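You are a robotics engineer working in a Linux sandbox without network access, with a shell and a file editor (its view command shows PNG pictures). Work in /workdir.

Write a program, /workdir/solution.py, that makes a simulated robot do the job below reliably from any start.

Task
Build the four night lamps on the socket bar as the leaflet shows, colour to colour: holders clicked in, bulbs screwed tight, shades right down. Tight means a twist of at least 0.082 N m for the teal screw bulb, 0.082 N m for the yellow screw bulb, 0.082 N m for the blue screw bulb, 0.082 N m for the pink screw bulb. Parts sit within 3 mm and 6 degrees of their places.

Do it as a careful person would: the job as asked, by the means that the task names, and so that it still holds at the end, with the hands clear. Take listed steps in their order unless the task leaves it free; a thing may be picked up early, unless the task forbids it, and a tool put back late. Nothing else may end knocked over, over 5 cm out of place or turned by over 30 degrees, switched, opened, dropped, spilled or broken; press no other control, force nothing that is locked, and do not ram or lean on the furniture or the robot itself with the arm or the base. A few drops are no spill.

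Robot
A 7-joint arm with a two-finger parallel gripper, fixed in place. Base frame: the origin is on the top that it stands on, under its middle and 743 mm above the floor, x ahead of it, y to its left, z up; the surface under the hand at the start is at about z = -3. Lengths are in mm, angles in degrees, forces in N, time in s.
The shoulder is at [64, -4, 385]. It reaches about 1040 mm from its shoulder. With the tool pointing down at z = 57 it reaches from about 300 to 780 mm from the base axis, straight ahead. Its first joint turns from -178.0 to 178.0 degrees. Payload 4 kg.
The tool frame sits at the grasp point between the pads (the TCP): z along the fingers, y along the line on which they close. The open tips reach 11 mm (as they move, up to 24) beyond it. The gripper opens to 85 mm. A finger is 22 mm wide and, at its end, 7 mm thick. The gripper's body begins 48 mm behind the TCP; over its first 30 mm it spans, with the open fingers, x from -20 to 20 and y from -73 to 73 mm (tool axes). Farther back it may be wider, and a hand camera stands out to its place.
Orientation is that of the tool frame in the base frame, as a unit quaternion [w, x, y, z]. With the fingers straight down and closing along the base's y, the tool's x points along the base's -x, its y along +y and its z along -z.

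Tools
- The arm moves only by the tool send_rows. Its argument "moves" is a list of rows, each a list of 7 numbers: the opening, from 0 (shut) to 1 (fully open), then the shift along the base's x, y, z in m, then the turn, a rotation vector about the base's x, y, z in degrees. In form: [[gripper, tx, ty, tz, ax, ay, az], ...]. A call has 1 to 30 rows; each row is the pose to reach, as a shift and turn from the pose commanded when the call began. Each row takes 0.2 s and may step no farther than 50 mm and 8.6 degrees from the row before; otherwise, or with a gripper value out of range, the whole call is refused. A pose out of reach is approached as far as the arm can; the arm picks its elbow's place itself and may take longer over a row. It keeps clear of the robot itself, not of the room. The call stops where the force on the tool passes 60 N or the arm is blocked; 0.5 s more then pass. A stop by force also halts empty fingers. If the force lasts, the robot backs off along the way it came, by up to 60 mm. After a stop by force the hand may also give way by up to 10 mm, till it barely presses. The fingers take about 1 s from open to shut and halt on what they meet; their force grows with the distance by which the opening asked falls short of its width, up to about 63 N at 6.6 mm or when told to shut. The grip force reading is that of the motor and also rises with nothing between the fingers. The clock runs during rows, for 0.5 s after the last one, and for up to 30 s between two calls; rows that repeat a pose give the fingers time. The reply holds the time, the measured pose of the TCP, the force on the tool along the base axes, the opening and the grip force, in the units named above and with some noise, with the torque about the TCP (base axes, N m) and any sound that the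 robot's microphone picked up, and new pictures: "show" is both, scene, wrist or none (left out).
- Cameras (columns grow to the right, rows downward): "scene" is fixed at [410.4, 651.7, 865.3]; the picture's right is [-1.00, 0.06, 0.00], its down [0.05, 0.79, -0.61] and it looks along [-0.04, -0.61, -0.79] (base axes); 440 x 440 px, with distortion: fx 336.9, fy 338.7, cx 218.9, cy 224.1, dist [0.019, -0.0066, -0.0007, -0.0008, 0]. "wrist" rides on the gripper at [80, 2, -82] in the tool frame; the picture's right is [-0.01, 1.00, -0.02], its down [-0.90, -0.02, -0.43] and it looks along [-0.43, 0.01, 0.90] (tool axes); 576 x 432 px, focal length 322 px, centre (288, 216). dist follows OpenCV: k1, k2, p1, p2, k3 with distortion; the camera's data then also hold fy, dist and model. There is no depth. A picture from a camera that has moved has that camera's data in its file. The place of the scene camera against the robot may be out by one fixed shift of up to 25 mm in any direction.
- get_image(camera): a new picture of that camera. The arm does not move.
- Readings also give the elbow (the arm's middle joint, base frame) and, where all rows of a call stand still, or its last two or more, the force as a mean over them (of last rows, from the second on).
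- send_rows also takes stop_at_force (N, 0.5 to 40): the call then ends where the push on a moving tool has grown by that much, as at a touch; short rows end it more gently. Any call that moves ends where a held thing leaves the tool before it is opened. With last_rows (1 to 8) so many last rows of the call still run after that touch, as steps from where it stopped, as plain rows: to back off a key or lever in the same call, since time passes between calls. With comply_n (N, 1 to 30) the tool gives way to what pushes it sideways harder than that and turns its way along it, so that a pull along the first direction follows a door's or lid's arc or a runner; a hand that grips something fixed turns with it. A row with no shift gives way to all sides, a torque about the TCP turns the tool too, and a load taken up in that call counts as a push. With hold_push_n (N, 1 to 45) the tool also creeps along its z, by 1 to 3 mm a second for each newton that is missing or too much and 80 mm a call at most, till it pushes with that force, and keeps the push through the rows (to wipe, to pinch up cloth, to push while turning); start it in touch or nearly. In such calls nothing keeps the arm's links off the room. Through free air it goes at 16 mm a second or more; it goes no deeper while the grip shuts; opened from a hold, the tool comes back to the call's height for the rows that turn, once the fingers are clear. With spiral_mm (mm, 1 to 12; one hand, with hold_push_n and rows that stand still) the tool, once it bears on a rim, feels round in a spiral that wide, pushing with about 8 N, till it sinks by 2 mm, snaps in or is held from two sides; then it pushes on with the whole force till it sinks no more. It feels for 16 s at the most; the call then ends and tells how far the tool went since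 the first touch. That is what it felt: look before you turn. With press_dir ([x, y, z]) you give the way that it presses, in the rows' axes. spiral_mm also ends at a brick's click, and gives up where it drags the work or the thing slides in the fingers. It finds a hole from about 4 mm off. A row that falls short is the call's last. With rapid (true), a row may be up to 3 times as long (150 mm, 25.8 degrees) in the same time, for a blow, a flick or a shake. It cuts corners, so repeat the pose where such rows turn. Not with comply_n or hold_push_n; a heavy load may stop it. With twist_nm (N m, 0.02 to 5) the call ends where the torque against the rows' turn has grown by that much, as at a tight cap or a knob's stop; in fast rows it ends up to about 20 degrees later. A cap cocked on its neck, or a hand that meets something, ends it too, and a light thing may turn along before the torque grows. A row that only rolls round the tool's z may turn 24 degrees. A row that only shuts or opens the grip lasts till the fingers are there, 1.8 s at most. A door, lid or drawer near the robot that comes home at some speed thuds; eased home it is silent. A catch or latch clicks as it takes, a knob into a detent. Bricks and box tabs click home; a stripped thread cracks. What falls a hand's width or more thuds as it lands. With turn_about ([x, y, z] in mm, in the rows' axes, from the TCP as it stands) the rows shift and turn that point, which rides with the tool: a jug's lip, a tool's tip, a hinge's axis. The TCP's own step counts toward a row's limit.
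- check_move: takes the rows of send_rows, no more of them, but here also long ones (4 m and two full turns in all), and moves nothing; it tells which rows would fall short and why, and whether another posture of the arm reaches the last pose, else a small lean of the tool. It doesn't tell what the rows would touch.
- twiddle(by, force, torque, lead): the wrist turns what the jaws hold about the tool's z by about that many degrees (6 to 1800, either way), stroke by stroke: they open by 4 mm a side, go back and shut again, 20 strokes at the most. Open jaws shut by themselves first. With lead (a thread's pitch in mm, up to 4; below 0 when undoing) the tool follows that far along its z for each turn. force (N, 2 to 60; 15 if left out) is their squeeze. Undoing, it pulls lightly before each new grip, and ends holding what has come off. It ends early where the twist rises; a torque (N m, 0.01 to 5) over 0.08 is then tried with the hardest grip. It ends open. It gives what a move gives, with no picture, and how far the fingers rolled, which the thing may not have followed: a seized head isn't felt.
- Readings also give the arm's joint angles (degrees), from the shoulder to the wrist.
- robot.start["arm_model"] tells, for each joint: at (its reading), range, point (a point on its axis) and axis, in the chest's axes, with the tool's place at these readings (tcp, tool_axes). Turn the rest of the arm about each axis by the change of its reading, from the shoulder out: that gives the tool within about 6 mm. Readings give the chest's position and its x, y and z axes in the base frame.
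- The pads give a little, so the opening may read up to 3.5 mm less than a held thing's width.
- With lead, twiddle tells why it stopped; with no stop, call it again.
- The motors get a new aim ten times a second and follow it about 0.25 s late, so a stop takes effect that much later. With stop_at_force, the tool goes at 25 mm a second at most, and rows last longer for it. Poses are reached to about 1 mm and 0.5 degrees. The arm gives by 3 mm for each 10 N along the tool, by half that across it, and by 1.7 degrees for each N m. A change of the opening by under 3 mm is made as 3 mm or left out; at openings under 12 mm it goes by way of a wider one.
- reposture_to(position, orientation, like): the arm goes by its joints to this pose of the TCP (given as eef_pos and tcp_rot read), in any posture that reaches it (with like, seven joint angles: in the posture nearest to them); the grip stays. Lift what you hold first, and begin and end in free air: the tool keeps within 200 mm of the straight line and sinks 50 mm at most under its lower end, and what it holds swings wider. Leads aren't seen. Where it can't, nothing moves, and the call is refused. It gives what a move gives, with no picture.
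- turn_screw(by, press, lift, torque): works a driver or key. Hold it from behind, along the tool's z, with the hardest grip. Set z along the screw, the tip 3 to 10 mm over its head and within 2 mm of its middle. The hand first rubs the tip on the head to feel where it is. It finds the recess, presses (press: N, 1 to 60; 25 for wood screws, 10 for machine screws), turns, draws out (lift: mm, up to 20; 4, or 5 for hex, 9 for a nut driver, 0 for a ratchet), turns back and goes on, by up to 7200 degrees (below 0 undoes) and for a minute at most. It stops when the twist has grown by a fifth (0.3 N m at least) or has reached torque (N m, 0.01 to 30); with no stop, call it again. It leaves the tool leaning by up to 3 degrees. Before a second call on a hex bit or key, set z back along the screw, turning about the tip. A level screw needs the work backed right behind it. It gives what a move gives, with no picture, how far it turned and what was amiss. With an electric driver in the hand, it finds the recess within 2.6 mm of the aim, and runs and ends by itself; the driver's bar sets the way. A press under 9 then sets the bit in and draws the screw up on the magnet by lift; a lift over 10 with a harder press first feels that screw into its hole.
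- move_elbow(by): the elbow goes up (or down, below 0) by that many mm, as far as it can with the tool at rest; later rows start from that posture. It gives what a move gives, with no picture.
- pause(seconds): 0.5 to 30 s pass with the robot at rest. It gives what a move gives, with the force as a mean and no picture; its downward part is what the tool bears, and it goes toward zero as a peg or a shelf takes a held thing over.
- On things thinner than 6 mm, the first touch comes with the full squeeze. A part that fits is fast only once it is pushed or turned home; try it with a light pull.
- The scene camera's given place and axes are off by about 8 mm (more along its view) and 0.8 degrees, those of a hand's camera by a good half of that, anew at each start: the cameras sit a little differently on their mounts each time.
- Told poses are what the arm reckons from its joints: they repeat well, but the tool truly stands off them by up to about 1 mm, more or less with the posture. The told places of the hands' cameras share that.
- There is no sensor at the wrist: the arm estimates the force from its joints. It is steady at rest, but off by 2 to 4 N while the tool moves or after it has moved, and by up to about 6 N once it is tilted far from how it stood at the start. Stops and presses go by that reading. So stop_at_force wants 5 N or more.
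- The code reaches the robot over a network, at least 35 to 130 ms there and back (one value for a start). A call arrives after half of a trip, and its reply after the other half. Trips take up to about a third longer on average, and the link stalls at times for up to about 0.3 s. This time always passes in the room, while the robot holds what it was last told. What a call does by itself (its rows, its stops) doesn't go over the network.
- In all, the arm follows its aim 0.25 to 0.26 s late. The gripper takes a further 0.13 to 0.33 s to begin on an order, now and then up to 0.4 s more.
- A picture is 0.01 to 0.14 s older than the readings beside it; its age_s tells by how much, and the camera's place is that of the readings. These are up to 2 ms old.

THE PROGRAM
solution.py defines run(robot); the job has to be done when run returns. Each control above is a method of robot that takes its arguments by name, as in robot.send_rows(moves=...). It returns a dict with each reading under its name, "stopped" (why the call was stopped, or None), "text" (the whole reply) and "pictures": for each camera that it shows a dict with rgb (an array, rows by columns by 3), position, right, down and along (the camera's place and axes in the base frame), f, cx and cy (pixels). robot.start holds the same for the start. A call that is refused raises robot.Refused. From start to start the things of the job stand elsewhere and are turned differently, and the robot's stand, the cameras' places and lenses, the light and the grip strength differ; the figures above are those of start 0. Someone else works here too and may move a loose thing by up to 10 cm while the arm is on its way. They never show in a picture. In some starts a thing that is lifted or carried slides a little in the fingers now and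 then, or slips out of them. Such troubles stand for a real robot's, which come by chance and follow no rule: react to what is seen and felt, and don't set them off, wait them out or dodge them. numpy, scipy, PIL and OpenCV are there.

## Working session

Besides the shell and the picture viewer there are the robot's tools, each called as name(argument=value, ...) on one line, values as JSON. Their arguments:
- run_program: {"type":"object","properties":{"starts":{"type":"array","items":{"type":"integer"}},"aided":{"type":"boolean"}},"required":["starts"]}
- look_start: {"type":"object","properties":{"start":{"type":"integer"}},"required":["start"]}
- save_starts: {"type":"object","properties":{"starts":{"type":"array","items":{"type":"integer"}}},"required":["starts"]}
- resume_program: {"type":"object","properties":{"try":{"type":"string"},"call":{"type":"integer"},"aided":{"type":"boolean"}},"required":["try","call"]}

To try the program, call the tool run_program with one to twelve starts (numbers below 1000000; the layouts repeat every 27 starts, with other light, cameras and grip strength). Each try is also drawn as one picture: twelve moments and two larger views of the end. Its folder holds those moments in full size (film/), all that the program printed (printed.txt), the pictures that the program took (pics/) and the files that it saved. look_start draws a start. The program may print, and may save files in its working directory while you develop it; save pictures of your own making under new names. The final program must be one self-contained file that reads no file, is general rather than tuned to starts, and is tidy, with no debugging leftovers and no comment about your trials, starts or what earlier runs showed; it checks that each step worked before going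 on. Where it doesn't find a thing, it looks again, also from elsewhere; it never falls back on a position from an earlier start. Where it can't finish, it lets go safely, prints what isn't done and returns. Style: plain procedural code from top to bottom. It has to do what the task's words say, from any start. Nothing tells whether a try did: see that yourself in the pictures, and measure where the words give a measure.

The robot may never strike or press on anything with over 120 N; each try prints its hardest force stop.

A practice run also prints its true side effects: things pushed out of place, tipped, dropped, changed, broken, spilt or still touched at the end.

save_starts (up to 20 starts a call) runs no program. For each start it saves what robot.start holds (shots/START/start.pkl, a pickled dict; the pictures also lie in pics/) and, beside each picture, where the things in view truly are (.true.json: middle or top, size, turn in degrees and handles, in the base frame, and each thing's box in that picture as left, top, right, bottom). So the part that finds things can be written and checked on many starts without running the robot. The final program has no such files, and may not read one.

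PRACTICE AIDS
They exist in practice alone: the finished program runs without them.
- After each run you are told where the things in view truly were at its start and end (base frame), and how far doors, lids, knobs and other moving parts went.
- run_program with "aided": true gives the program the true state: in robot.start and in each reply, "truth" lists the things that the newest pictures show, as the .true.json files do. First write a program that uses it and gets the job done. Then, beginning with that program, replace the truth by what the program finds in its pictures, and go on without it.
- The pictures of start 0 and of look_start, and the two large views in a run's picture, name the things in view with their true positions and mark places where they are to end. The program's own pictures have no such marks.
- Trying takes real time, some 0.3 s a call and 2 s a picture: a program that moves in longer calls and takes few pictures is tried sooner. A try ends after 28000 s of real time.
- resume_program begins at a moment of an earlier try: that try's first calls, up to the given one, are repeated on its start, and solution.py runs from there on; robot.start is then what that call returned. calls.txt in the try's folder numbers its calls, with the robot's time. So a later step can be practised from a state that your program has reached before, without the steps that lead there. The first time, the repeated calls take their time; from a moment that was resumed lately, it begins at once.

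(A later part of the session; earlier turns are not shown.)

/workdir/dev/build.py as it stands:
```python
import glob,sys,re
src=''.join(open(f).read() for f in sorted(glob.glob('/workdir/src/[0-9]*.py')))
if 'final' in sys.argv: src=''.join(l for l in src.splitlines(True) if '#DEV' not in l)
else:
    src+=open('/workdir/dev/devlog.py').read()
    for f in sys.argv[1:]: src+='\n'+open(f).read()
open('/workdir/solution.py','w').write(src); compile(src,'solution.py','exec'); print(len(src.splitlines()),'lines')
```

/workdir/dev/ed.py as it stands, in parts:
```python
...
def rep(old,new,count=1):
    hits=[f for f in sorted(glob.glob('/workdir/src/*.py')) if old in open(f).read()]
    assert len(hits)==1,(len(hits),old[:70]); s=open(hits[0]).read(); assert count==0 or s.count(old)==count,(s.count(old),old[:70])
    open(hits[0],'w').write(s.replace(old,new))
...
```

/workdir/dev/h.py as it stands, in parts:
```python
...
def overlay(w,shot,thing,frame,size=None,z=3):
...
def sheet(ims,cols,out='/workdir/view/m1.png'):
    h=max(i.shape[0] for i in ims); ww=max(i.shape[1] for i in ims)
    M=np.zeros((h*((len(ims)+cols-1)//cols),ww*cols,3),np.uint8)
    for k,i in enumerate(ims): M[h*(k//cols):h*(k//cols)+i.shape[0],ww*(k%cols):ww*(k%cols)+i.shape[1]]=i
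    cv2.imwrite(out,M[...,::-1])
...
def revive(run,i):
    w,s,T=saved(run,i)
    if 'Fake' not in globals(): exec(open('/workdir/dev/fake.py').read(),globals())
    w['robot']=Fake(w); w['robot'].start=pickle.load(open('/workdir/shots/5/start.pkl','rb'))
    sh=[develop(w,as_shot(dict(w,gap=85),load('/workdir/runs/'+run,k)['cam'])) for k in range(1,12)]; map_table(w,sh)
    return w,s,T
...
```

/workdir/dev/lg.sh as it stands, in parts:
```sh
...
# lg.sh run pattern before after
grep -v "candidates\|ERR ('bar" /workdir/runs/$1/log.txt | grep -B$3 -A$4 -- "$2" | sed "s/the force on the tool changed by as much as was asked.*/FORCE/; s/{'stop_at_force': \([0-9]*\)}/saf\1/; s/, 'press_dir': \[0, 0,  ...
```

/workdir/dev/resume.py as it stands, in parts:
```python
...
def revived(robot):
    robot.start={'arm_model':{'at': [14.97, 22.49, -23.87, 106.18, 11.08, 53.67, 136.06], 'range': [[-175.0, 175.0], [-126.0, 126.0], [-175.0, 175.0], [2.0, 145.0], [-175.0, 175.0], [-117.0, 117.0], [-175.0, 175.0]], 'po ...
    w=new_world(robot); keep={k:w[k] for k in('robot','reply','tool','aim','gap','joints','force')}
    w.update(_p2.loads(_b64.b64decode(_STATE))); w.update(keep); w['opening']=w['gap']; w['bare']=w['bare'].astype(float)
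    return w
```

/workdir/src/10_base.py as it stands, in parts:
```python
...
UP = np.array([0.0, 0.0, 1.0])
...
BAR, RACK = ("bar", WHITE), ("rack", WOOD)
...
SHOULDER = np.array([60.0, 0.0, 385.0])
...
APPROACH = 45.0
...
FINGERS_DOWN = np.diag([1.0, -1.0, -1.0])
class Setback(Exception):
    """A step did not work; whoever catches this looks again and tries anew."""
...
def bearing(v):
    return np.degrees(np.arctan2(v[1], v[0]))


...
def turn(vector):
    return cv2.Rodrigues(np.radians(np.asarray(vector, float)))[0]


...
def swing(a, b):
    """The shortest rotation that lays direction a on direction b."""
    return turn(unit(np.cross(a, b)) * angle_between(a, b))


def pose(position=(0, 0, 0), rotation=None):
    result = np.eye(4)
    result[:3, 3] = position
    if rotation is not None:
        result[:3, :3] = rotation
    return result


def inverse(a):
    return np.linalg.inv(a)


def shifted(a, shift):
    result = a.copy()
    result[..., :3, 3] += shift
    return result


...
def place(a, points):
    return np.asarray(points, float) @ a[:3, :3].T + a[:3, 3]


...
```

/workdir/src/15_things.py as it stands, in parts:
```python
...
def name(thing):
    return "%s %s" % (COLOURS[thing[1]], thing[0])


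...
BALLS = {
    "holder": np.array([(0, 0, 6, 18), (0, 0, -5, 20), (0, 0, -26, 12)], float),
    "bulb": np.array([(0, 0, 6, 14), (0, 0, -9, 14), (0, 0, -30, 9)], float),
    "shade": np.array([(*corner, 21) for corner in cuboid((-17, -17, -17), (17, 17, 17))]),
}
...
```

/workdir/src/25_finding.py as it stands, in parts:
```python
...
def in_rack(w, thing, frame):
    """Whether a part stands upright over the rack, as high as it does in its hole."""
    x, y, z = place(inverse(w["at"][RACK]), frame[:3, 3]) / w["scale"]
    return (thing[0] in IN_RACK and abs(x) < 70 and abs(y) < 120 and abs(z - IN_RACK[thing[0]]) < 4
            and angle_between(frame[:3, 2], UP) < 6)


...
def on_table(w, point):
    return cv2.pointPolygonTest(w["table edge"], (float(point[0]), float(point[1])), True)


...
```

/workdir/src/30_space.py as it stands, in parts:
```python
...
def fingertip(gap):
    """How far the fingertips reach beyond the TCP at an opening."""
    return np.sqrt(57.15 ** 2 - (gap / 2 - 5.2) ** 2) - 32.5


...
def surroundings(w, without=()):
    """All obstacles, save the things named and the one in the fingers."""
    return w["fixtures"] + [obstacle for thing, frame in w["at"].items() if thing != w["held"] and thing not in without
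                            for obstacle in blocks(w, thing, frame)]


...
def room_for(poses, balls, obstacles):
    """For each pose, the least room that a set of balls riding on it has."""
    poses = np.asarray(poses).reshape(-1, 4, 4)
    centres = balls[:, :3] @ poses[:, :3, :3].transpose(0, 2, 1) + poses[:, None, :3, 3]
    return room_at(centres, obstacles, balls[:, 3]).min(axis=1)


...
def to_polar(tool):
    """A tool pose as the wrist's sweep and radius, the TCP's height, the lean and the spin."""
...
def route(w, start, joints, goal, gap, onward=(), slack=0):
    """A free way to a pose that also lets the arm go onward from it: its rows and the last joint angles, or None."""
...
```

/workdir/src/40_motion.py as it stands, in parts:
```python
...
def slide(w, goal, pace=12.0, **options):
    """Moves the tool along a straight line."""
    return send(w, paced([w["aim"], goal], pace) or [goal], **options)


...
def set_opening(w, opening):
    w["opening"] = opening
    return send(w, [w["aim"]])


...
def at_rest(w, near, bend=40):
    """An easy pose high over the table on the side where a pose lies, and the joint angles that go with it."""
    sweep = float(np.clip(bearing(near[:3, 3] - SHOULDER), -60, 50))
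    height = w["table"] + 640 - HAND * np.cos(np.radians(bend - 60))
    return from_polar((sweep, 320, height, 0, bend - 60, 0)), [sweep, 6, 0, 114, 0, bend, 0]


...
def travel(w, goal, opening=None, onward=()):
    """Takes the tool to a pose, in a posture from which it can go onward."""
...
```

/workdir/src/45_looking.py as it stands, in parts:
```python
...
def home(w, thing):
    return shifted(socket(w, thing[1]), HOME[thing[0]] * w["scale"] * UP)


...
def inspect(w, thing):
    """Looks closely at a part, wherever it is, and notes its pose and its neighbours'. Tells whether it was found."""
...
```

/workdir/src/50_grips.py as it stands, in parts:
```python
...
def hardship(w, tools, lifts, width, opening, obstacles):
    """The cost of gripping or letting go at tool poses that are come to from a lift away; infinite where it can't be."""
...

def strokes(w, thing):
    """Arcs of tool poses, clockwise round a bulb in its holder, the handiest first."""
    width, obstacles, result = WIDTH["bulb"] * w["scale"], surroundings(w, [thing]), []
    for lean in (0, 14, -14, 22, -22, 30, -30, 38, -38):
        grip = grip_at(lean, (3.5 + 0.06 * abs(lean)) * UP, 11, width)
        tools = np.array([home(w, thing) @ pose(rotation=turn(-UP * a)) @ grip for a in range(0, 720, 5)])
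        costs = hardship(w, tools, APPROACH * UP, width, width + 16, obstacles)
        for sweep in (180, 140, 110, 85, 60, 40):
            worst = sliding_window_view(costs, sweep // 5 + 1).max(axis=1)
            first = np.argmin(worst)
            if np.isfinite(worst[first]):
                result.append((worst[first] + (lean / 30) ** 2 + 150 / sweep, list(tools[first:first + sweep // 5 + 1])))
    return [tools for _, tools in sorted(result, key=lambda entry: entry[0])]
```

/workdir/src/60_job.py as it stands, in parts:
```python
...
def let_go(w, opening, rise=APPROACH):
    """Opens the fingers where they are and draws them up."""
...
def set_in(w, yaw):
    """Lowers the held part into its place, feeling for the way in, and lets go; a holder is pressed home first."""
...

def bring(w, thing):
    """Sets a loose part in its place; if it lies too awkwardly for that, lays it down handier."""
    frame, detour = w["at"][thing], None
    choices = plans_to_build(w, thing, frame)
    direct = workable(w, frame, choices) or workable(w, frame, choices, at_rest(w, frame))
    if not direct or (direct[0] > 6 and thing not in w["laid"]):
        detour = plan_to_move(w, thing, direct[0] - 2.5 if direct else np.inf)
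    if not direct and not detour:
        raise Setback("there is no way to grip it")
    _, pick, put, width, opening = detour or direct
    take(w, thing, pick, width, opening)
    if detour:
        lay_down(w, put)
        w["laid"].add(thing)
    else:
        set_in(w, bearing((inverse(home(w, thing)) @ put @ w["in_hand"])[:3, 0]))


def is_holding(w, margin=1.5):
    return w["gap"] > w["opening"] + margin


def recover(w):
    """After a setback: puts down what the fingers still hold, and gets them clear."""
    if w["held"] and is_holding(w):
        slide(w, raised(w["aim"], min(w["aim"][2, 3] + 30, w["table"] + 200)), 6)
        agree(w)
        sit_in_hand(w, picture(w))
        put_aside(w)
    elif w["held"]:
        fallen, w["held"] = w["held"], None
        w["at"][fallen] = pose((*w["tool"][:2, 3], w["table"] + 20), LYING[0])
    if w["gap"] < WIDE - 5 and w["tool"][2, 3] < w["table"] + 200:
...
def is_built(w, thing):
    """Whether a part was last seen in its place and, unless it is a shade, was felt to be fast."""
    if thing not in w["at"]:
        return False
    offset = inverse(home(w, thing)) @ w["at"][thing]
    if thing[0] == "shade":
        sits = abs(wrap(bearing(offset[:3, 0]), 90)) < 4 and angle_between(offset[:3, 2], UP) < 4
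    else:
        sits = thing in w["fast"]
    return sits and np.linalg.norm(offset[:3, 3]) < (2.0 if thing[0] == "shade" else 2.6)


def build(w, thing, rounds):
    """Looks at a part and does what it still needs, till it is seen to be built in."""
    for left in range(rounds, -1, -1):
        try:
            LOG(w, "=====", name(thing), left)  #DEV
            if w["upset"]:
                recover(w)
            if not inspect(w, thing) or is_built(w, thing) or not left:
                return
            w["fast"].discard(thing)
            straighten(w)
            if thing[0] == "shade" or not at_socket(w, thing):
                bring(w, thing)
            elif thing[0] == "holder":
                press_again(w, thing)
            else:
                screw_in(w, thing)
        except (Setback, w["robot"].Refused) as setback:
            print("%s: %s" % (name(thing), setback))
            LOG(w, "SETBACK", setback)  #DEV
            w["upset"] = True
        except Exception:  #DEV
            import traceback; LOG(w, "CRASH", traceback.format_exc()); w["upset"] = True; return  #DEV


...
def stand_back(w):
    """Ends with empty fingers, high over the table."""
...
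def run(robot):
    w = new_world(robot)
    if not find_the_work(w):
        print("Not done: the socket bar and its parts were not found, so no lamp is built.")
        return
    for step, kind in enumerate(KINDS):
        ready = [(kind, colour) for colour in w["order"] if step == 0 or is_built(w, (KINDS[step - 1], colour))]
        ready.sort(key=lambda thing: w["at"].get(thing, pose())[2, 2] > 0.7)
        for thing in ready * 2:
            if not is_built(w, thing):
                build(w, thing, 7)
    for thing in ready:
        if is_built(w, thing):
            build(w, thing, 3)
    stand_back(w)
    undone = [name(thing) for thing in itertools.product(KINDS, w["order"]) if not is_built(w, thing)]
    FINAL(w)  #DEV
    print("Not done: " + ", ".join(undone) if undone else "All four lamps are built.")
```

```bash
cd /workdir && cat src/10_base.py | sed -n 1,125p; grep -n "def in_rack" -A8 src/25_finding.py; grep -n "def map_table" -A28 src/25_finding.py; cat dev/ed.py; cat dev/resume.py
```

```text
"""Builds the four night lamps on the socket bar: holders, then bulbs, then shades.

Lengths are in mm and angles in degrees. A pose is a 4 x 4 matrix in the base frame.
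All that is known about the robot and the table lives in one dict, called w.
"""
import itertools

import cv2
import numpy as np
from numpy.lib.stride_tricks import sliding_window_view
from scipy.spatial.transform import Rotation

COLOURS = ("teal", "yellow", "blue", "pink")
KINDS = ("holder", "bulb", "shade")
TIGHT = 0.082
UP = np.array([0.0, 0.0, 1.0])

# The labels that a pixel can get, and their ranges of hue and saturation.
TEAL, YELLOW, BLUE, PINK, WOOD, WHITE, TABLE, OTHER, HIDDEN = range(9)
HUES = ((TABLE, 95, 190, 0.075, 0.28), (WOOD, 5, 48, 0.2, 1), (TEAL, 164, 208, 0.38, 1),
        (YELLOW, 36, 62, 0.54, 1), (BLUE, 214, 262, 0.38, 1), (PINK, 315, 358, 0.4, 1))
BAR, RACK = ("bar", WHITE), ("rack", WOOD)

# Leeways for fits: a loose part, a standing one, a thing flat on the table, and the bar as a camera target.
LOOSE = (10, 10, 10, 25, 25, 25)
UPRIGHT = (10, 10, 10, 0, 0, 0)
FLAT = (10, 10, 0, 0, 0, 5)
CALIBRATING = (20, 20, 20, 0, 0, 5, 0.1, 6, 6, 6, 0.5, 0.5, 0.5)

MAP_STEP = 5.0
MAP_CELLS = np.dstack(np.meshgrid(np.arange(-600, 1100, MAP_STEP), np.arange(-900, 1100, MAP_STEP))).astype(np.float32)

# The robot.
SHOULDER = np.array([60.0, 0.0, 385.0])
UPPER_ARM, FOREARM, HAND = 420.8, 314.3, 309.5
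NEAREST, FARTHEST = 252.0, 728.0
JOINT_LIMITS = np.array([160, 105, 100, 147, 160, 113, 162])
ASKEW = 28.0

# The wrist's radius and the tool's lean (None: as they are) after setting out and before arriving, the plainest first.
DETOURS = [((radius, None),) * 2 for radius in (None, 470, 380, 320)] + list(
    itertools.product(((450, 0), (330, 0), (290, -50)), repeat=2))
WIDE = 85.0
AMPLE = 30.0
APPROACH = 45.0
BEARING_DOWN = 4.0
FINGERS_DOWN = np.diag([1.0, -1.0, -1.0])


class Setback(Exception):
    """A step did not work; whoever catches this looks again and tries anew."""


# ---------------------------------------------------------------- geometry

def unit(v):
    v = np.asarray(v, float)
    return v / np.maximum(np.linalg.norm(v, axis=-1, keepdims=True), 1e-9)


def heading(angle):
    return np.array([np.cos(np.radians(angle)), np.sin(np.radians(angle)), 0.0])


def bearing(v):
    return np.degrees(np.arctan2(v[1], v[0]))


def wrap(angle, period=360.0):
    return (angle + period / 2) % period - period / 2


def turn(vector):
    return cv2.Rodrigues(np.radians(np.asarray(vector, float)))[0]


def turn_between(a, b):
    """The rotation vector, in base axes, that leads from pose a to pose b."""
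    return Rotation.from_matrix(b[:3, :3] @ a[:3, :3].T).as_rotvec(degrees=True)


def angle_between(a, b):
    return np.degrees(np.arccos(np.clip(np.sum(unit(a) * unit(b), axis=-1), -1, 1)))


def swing(a, b):
    """The shortest rotation that lays direction a on direction b."""
    return turn(unit(np.cross(a, b)) * angle_between(a, b))


def pose(position=(0, 0, 0), rotation=None):
    result = np.eye(4)
    result[:3, 3] = position
    if rotation is not None:
        result[:3, :3] = rotation
    return result


def inverse(a):
    return np.linalg.inv(a)


def shifted(a, shift):
    result = a.copy()
    result[..., :3, 3] += shift
    return result


def turned_about(a, point, vector):
    rotation = turn(vector)
    return pose(point - rotation @ point, rotation) @ a


def place(a, points):
    return np.asarray(points, float) @ a[:3, :3].T + a[:3, 3]


def distance(a, b):
    return np.linalg.norm(a[:3, 3] - b[:3, 3])


def blend(a, b, share):
    return pose(a[:3, 3] + share * (b[:3, 3] - a[:3, 3]), turn(share * turn_between(a, b)) @ a[:3, :3])


71:def in_rack(w, thing, frame):
72-    """Whether a part stands upright over the rack, as high as it does in its hole."""
73-    x, y, z = place(inverse(w["at"][RACK]), frame[:3, 3]) / w["scale"]
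74-    return (thing[0] in IN_RACK and abs(x) < 70 and abs(y) < 120 and abs(z - IN_RACK[thing[0]]) < 4
75-            and angle_between(frame[:3, 2], UP) < 6)
76-
77-
78-def candidates(w, shots, thing):
79-    """Poses at which the pictures may show a part, each with its agreement, the likeliest first."""
152:def map_table(w, shots):
153-    """Notes where the table ends and, for each cell, how much bare table lies around it."""
154-    bare, seen = top_view(w, shots, TABLE, w["table"])
155-    bare = cv2.medianBlur((bare > 0.4 * seen).astype(np.uint8), 3)
156-    areas = [patch for patch in patches(bare, 7) if cv2.contourArea(patch) > 150 ** 2]
157-    if not areas:
158-        raise Setback("the table is not in sight")
159-    w["table edge"] = cv2.boxPoints(cv2.minAreaRect(np.vstack(areas)))
160-    w["bare"] = cv2.distanceTransform(bare, cv2.DIST_L2, 5) * MAP_STEP
161-
162-
163-def on_table(w, point):
164-    return cv2.pointPolygonTest(w["table edge"], (float(point[0]), float(point[1])), True)
165-
166-
167-def walls(w):
168-    """A wall may stand at the table's edges behind the leaflet and behind the rack."""
169-    result, corners = [], np.pad(w["table edge"], ((0, 0), (0, 1)))
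170-    for middle in (corners + np.roll(corners, 1, axis=0)) / 2:
171-        outward = unit(middle - corners.mean(axis=0))
172-        if max(outward @ unit(-w["leaflet"][0][:3, 2] * (1, 1, 0)), outward @ unit((w["at"][RACK] - w["at"][BAR])[:3, 3])) > 0.7:
173-            result.append(block(pose(middle, turn(UP * bearing(outward))), (5, -2000, -100), (500, 2000, 2000)))
174-    return result
175-
176-
177-def find_rack(w, shots):
178-    """Fits the board with the two rails to each patch of wood and keeps the best."""
179-    views = [(shot, shot["labels"]) for shot in shots]
180-    wood, seen = top_view(w, shots, WOOD, w["table"] + 15)
import re,glob
def rep(old,new,count=1):
    hits=[f for f in sorted(glob.glob('/workdir/src/*.py')) if old in open(f).read()]
    assert len(hits)==1,(len(hits),old[:70]); s=open(hits[0]).read(); assert count==0 or s.count(old)==count,(s.count(old),old[:70])
    open(hits[0],'w').write(s.replace(old,new))
def fn(name,new):
    for f in sorted(glob.glob('/workdir/src/*.py')):
        s=open(f).read(); m=re.search(r'^def %s\(.*?\n\n\n'%name,s+'\n\n\n',re.S|re.M)
        if m:
            new=new.strip('\n'); open(f,'w').write((s[:m.start()]+(new+'\n\n\n' if new else '')+s[m.end():]).rstrip('\n')+'\n\n\n'); return
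    raise KeyError(name)
import pickle as _p2, base64 as _b64
def revived(robot):
    robot.start={'arm_model':{'at': [14.97, 22.49, -23.87, 106.18, 11.08, 53.67, 136.06], 'range': [[-175.0, 175.0], [-126.0, 126.0], [-175.0, 175.0], [2.0, 145.0], [-175.0, 175.0], [-117.0, 117.0], [-175.0, 175.0]], 'point': [[60.0, 0.0, -128.3], [61.4, -5.2, 0.0], [140.8, 9.4, 194.4], [214.7, 35.2, 389.8], [331.9, 156.5, 267.1], [393.3, 215.6, 204.2], [393.0, 215.7, 36.8]], 'axis': [[0.0, 0.0, 1.0], [-0.2583, 0.9661, 0.0], [-0.3695, -0.0988, -0.9239], [-0.5974, 0.7869, 0.1548], [-0.5806, -0.5575, 0.5934], [-0.6926, 0.7213, 0.0001], [0.0008, 0.0007, 1.0]], 'slides': [False, False, False, False, False, False, False], 'tcp': [392.9, 215.6, -105.3], 'tool_axes': [[-1.0, 0.0017, 0.0008], [0.0017, 1.0, -0.0007], [-0.0008, -0.0007, -1.0]]},**robot.start,**robot.get_image(camera='wrist')}
    w=new_world(robot); keep={k:w[k] for k in('robot','reply','tool','aim','gap','joints','force')}
    w.update(_p2.loads(_b64.b64decode(_STATE))); w.update(keep); w['opening']=w['gap']; w['bare']=w['bare'].astype(float)
    return w
```

```bash
cd /workdir && cat > /tmp/e.py <<'EOF'
exec(open('/workdir/dev/ed.py').read())
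rep('''def strokes(w, thing):''','''def pushes(w, thing):
    """Level strokes of the shut fingers that push a part towards open table and easy reach, the best first."""
    frame, balls, obstacles, result = w["at"][thing], BALLS[thing[0]] * w["scale"], surroundings(w, [thing]), []
    centres = place(frame, balls[:, :3])
    foot = np.append(centres[:, :2].mean(axis=0), max((centres[:, 2] - balls[:, 3]).min(), w["table"]) + 9)
    tips = np.array([pose(rotation=swing(UP, sight) @ turn(UP * spin) @ FINGERS_DOWN) @ pose(-fingertip(SHUT) * UP)
                     for sight in SIGHTS for spin in range(0, 360, 20)])
    for way in map(heading, range(0, 360, 15)):
        rooms = room_for([shifted(frame, far * way) for far in range(0, 61, 15)], balls, obstacles[1:])
        starts = shifted(tips, foot - (((foot - centres) @ way + balls[:, 3]).max() + 16) * way)
        ends = shifted(starts, 55 * way)
        costs = (hardship(w, starts, APPROACH * UP, SHUT, SHUT, surroundings(w))
                 + hardship(w, ends, APPROACH * UP, SHUT, SHUT, obstacles)) / 4
        costs += abs(np.linalg.norm((foot + 50 * way - SHOULDER)[:2]) - 450) / 20 - rooms[-1] / 5
        best = np.argmin(costs)
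        if np.isfinite(costs[best]) and rooms.min() > min(rooms[0], 5) - 2 and on_table(w, foot + 130 * way) > 0:
            result.append((costs[best], starts[best], ends[best]))
    return [stroke for _, *stroke in sorted(result, key=lambda entry: entry[0])]


def strokes(w, thing):''')
rep('WIDE = 85.0\n','WIDE, SHUT = 85.0, 2.0\n')
rep('''    """Sets a loose part in its place; if it lies too awkwardly for that, lays it down handier."""''',
'''    """Sets a loose part in its place or, if it lies too awkwardly, lays it down handier. Tells whether it can be gripped."""''')
rep('''        raise Setback("there is no way to grip it")
''','''        return False
''')
rep('''        set_in(w, bearing((inverse(home(w, thing)) @ put @ w["in_hand"])[:3, 0]))
''','''        set_in(w, bearing((inverse(home(w, thing)) @ put @ w["in_hand"])[:3, 0]))
    return True


def nudge(w, thing):
    """Pushes a stray part a little way into the open. Tells whether there is a way to do that."""
    for start, end in [] if in_rack(w, thing, w["at"][thing]) else pushes(w, thing)[:8]:
        if route(w, *at_rest(w, start), shifted(start, APPROACH * UP), SHUT, [start, end]):
            set_opening(w, SHUT)
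            travel(w, shifted(start, APPROACH * UP), SHUT, [start, end])
            if not slide(w, start, 5, stop_at_force=10)["stopped"]:
                slide(w, end, 3, stop_at_force=10)
                w["at"][thing] = shifted(w["at"][thing], 0.8 * (w["aim"] - start)[:3, 3])
            let_go(w, SHUT)
            return True
    return False
''')
rep('''def build(w, thing, rounds):''','''def build(w, thing, rounds, may_nudge):''')
rep('''                bring(w, thing)
''','''                if not bring(w, thing) and not (may_nudge and nudge(w, thing)):
                    print("%s: there is no way to grip it just now" % name(thing))
                    return
''')
rep('''        for thing in ready * 2:
            if not is_built(w, thing):
                build(w, thing, 7)
''','''        for may_nudge, thing in itertools.product((False, True, True), ready):
            if not is_built(w, thing):
                build(w, thing, 7, may_nudge)
''')
rep("build(w, thing, 3)","build(w, thing, 3, True)")
EOF
python3 /tmp/e.py && python3 dev/build.py && python3 dev/flakes.py | grep -v "unused local"; cat > /tmp/t.py <<'EOF'
exec(open('/workdir/dev/h.py').read())
w,s,T=revive('017_start59',72)
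t=('bulb',2)
print(w['at'][t], w['at'][RACK])
import time;t0=time.time()
P=pushes(w,t); print(time.time()-t0)
for a,b in P: print(a[:3,3],(b-a)[:3,3],to_polar(a))
sheet([overlay(w,s,t,w['at'][t],z=1.5)],1)
EOF
python3 /tmp/t.py; cat dev/mkstate.py; grep -n "get_image" runs/017_start59/calls.txt | sed -n '69,72p'
```

```text
1901 lines
unused ['run', 'wall']
longest 130
[[  0.04  -0.02  -1.   675.1 ]
 [  0.59  -0.8    0.04 134.33]
 [ -0.8   -0.59  -0.02  12.37]
 [  0.     0.     0.     1.  ]] [[ -0.52   0.85   0.   520.53]
 [ -0.85  -0.52   0.   319.67]
 [  0.     0.     1.    -0.41]
 [  0.     0.     0.     1.  ]]
0.9436028003692627
[713.89 117.64  30.21] [-38.89  38.89   0.  ] [ 21.91 704.78  30.21 -25.98  10.45  58.09]
[722.61 124.32  30.21] [-47.63  27.5    0.  ] [ 22.14 715.37  30.21 -25.94  10.55  17.86]
[640.93 157.48  30.21] [ 53.13 -14.24   0.  ] [ 27.53 655.1   30.21 -24.83  12.94  32.47]
[646.94 168.01  30.21] [ 47.63 -27.5    0.  ] [ 28.09 665.33  30.21 -24.7   13.19  -8.09]
exec(open('/workdir/dev/h.py').read()); import base64
w,s,T=revive(sys.argv[1],int(sys.argv[2])); w.pop('robot'); w['bare']=np.minimum(w['bare'],255).astype(np.uint8)
open('/tmp/state.py','w').write('_STATE=%r\n'%base64.b64encode(pickle.dumps(w)))
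276:276 507.1 s get_image
281:281 522.9 s get_image
283:283 525.0 s get_image
285:285 527.5 s get_image
```

View /workdir/view/m1.png

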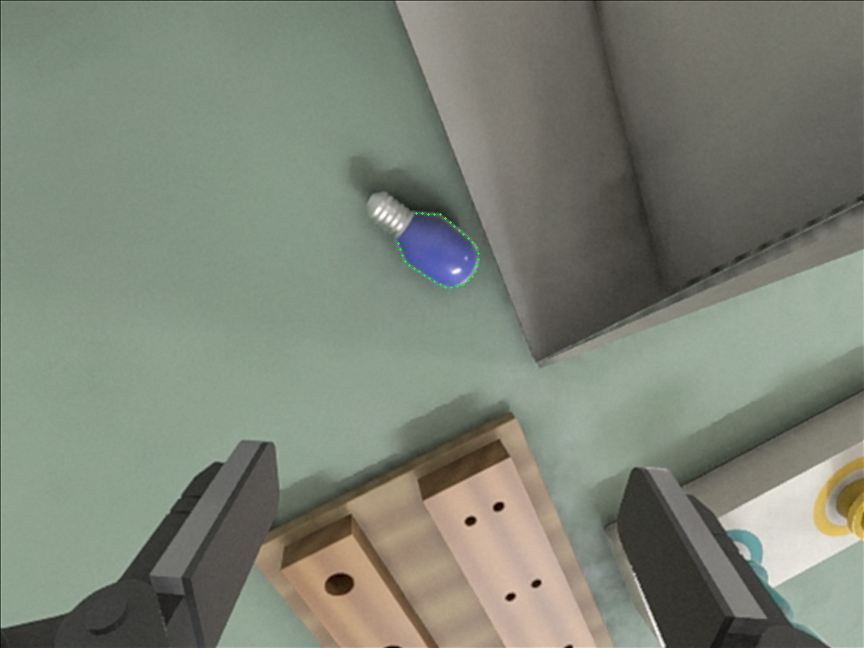

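```bash
cd /workdir && python3 dev/mkstate.py 017_start59 72 && cat > /tmp/x.py <<'EOF'
def run(robot):
    w=revived(robot)
    t=('bulb',2)
    print(nudge(w,t))
    inspect(w,t)
    print(nudge(w,t))
    build(w,t,7,True)
    stand_back(w)
EOF
python3 dev/build.py /tmp/state.py dev/resume.py /tmp/x.py
```

```text
1919 lines
```

resume_program(try="017_start59", call=285, aided=true)

```text
start 59: the program ran to its end; ended at 819 s after 145 calls; force stops 0; side effects: none; picture: runs/021_start59/film.png
truly, at the start (base frame, mm): socket bar middle [345.0, 72.0, 15.0], turned -121.0 degrees; teal mini shade middle [217.0, -391.0, 36.0], turned 120.0 degrees; yellow mini shade middle [161.0, -159.0, 40.0], turned -125.0 degrees; blue mini shade middle [38.0, -362.0, 31.0], turned -94.0 degrees; pink mini shade middle [324.0, -186.0, 38.0], turned -25.0 degrees; teal plug-in holder middle [472.0, 299.0, 36.0], turned -121.0 degrees; teal screw bulb middle [613.0, 402.0, 12.0], turned 66.0 degrees; yellow plug-in holder middle [669.0, 200.0, 20.0], turned 21.0 degrees; yellow screw bulb middle [463.0, 404.0, 36.0], turned -74.0 degrees; blue plug-in holder middle [419.0, 332.0, 36.0], turned -121.0 degrees; blue screw bulb middle [677.0, 273.0, 12.0], turned 7.0 degrees; pink plug-in holder middle [526.0, 267.0, 36.0], turned -121.0 degrees; pink screw bulb middle [551.0, 427.0, 12.0], turned -94.0 degrees; night lamp leaflet middle [564.0, -70.0, 130.0], turned -121.0 degrees; bulb board middle [521.0, 319.0, 13.0], turned -121.0 degrees
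truly, at the end (base frame, mm): socket bar middle [345.0, 73.0, 15.0], turned -121.0 degrees; teal mini shade middle [217.0, -391.0, 36.0], turned 120.0 degrees; yellow mini shade middle [161.0, -159.0, 40.0], turned -125.0 degrees; blue mini shade middle [38.0, -362.0, 31.0], turned -94.0 degrees; pink mini shade middle [324.0, -186.0, 38.0], turned -25.0 degrees; teal plug-in holder middle [420.0, 198.0, 41.0], turned -121.0 degrees; teal screw bulb middle [420.0, 198.0, 79.0], turned 135.0 degrees; yellow plug-in holder middle [370.0, 114.0, 41.0], turned 59.0 degrees; yellow screw bulb middle [463.0, 404.0, 36.0], turned -74.0 degrees; blue plug-in holder middle [321.0, 31.0, 41.0], turned -121.0 degrees; blue screw bulb middle [321.0, 31.0, 79.0], turned -62.0 degrees; pink plug-in holder middle [272.0, -53.0, 41.0], turned -121.0 degrees; pink screw bulb middle [551.0, 427.0, 12.0], turned -94.0 degrees; night lamp leaflet middle [562.0, -71.0, 130.0], turned -121.0 degrees; bulb board middle [521.0, 319.0, 13.0], turned -121.0 degrees
True
True
```

```bash
cd /workdir && grep -v "candidates\|ERR ('bar" runs/021_start59/log.txt | sed "s/the force on the tool changed by as much as was asked.*/FORCE/; s/  */ /g" | cut -c1-170 | grep "stop_at\|ERR\|SETB\|turned\|=====" | head -70
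```

```text
 . t541 n11 {'stop_at_force': 10} [714.0, 117.7, 30.0] e [ 0.1 0.1 -0.2] J [20, 83, -5, 30, 31, 78, 48] F [-0.1, 2.8, -0.6] T -0.01 g2.0 1.6 0.1 
 . t546 n20 {'stop_at_force': 10} [674.8, 156.8, 30.0] e [-0.2 0.3 -0.2] J [24, 79, -5, 40, 31, 75, 41] F [1.6, 2.3, -0.4] T -0.01 g2.0 1.6 0.1 
 ERR ('bulb', 2) at [645. 142. 12.] err [-0.7 -0.3 -0.3] tilt 87.6/90 
 . t577 n11 {'stop_at_force': 10} [675.3, 138.9, 30.5] e [ 0. -0.1 0.3] J [26, 78, 6, 43, 20, 71, 26] F [0.7, 2.2, 0.6] T 0.22 g2.0 1.6 0.2 
 . t582 n20 {'stop_at_force': 10} [636.5, 178.3, 29.9] e [ 0.1 0.4 -0.3] J [31, 75, 6, 50, 19, 69, 21] F [2.4, 1.6, -0.2] T -0.16 g2.0 1.6 0.1 
 # [584|482|4|p3] ===== blue bulb 7
 ERR ('bulb', 2) at [609. 163. 12.] err [-0.4 0.3 -0.8] tilt 83.8/90 
 ERR ('bulb', 2) at [609. 163. 12.] err [-0.4 0.3 -0.8] tilt 83.8/90 
 . t612 n11 {'stop_at_force': 12} [607.9, 175.5, 29.2] e [ 0. -0.1 0.1] J [10, 65, -21, 76, 36, 46, 46] F [0.9, 1.4, 2.5] T 0.05 g44.2 44.5 0.1 
 . t625 n12 {'stop_at_force': 9} [265.2, 411.0, 31.8] e [ 0.2 -0.1 0. ] J [52, 55, -16, 103, 33, 25, -2] F [0.0, -0.2, 2.0] T 0.0 g20.2 25.2 25.4 IH [ 0.2 0.8 -0.7] t90/9
 # [628|527|11|p7] ===== blue bulb 6
 ERR ('bulb', 2) at [267. 400. 12.] err [-0.3 -0.1 0.3] tilt 90.7/90 
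 ERR ('bulb', 2) at [267. 400. 12.] err [-0.3 -0.1 0.3] tilt 90.7/90 
 . t646 n11 {'stop_at_force': 12} [268.3, 389.4, 26.4] e [ 0.3 0.4 -0.8] J [36, 68, -1, 131, 44, -56, 16] F [1.8, 2.7, 2.4] T 0.12 g44.2 43.9 0.0 
 ERR ('bulb', 2) at [320. 32. 131.] err [-0.3 0.8 -0.5] tilt 7.8/2 
 . t666 n9 {'stop_at_force': 10} [324.2, 41.9, 110.0] e [-0.2 -0.1 0.4] J [55, 53, 32, 117, -1, 44, 42] F [-0.3, 2.0, 3.3] T 0.17 g20.2 25.2 24.6 IH [-0.3 0.2 -0.1] t0/5
 # [668|564|13|p12] ===== blue bulb 5
 ERR ('bulb', 2) at [320. 32. 95.] err [-0.8 0.5 0.9] tilt 0.2/0 
 . t682 n11 {'stop_at_force': 12} [321.2, 34.0, 106.1] e [ 0.2 0. -0.1] J [32, 38, 16, 134, 4, 16, 51] F [-1.1, 2.3, 2.4] T 0.32 g42.2 42.4 0.0 
 # [696|595|13|p14] turned 140 3.2 False -0.32 0.01
 # [715|621|13|p14] turned 140 3.2 False 0.01 -0.0
 # [733|646|13|p14] turned 140 3.2 False -0.43 0.02
 # [751|675|13|p14] turned 140 3.2 False -0.18 -0.03
 # [768|699|13|p14] turned 140 3.2 True 0.04 -0.03
 # [776|709|13|p14] turned 2 4.5 False 0.27 0.05
 # [784|719|13|p14] turned 3 6.5 False 0.07 0.11
 # [792|731|13|p14] turned 4 9 False -0.09 0.1
 # [799|740|13|p14] turned 52 3.2 True -0.36 -0.03
 # [807|749|13|p14] turned 2 4.5 False 0.42 0.25
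 # [810|751|13|p14] ===== blue bulb 4
 ERR ('bulb', 2) at [320. 31. 89.] err [-0.5 0.2 0.5] tilt 0.0/0 
```

```bash
cd /workdir && python3 dev/build.py
```

```text
1901 lines
```

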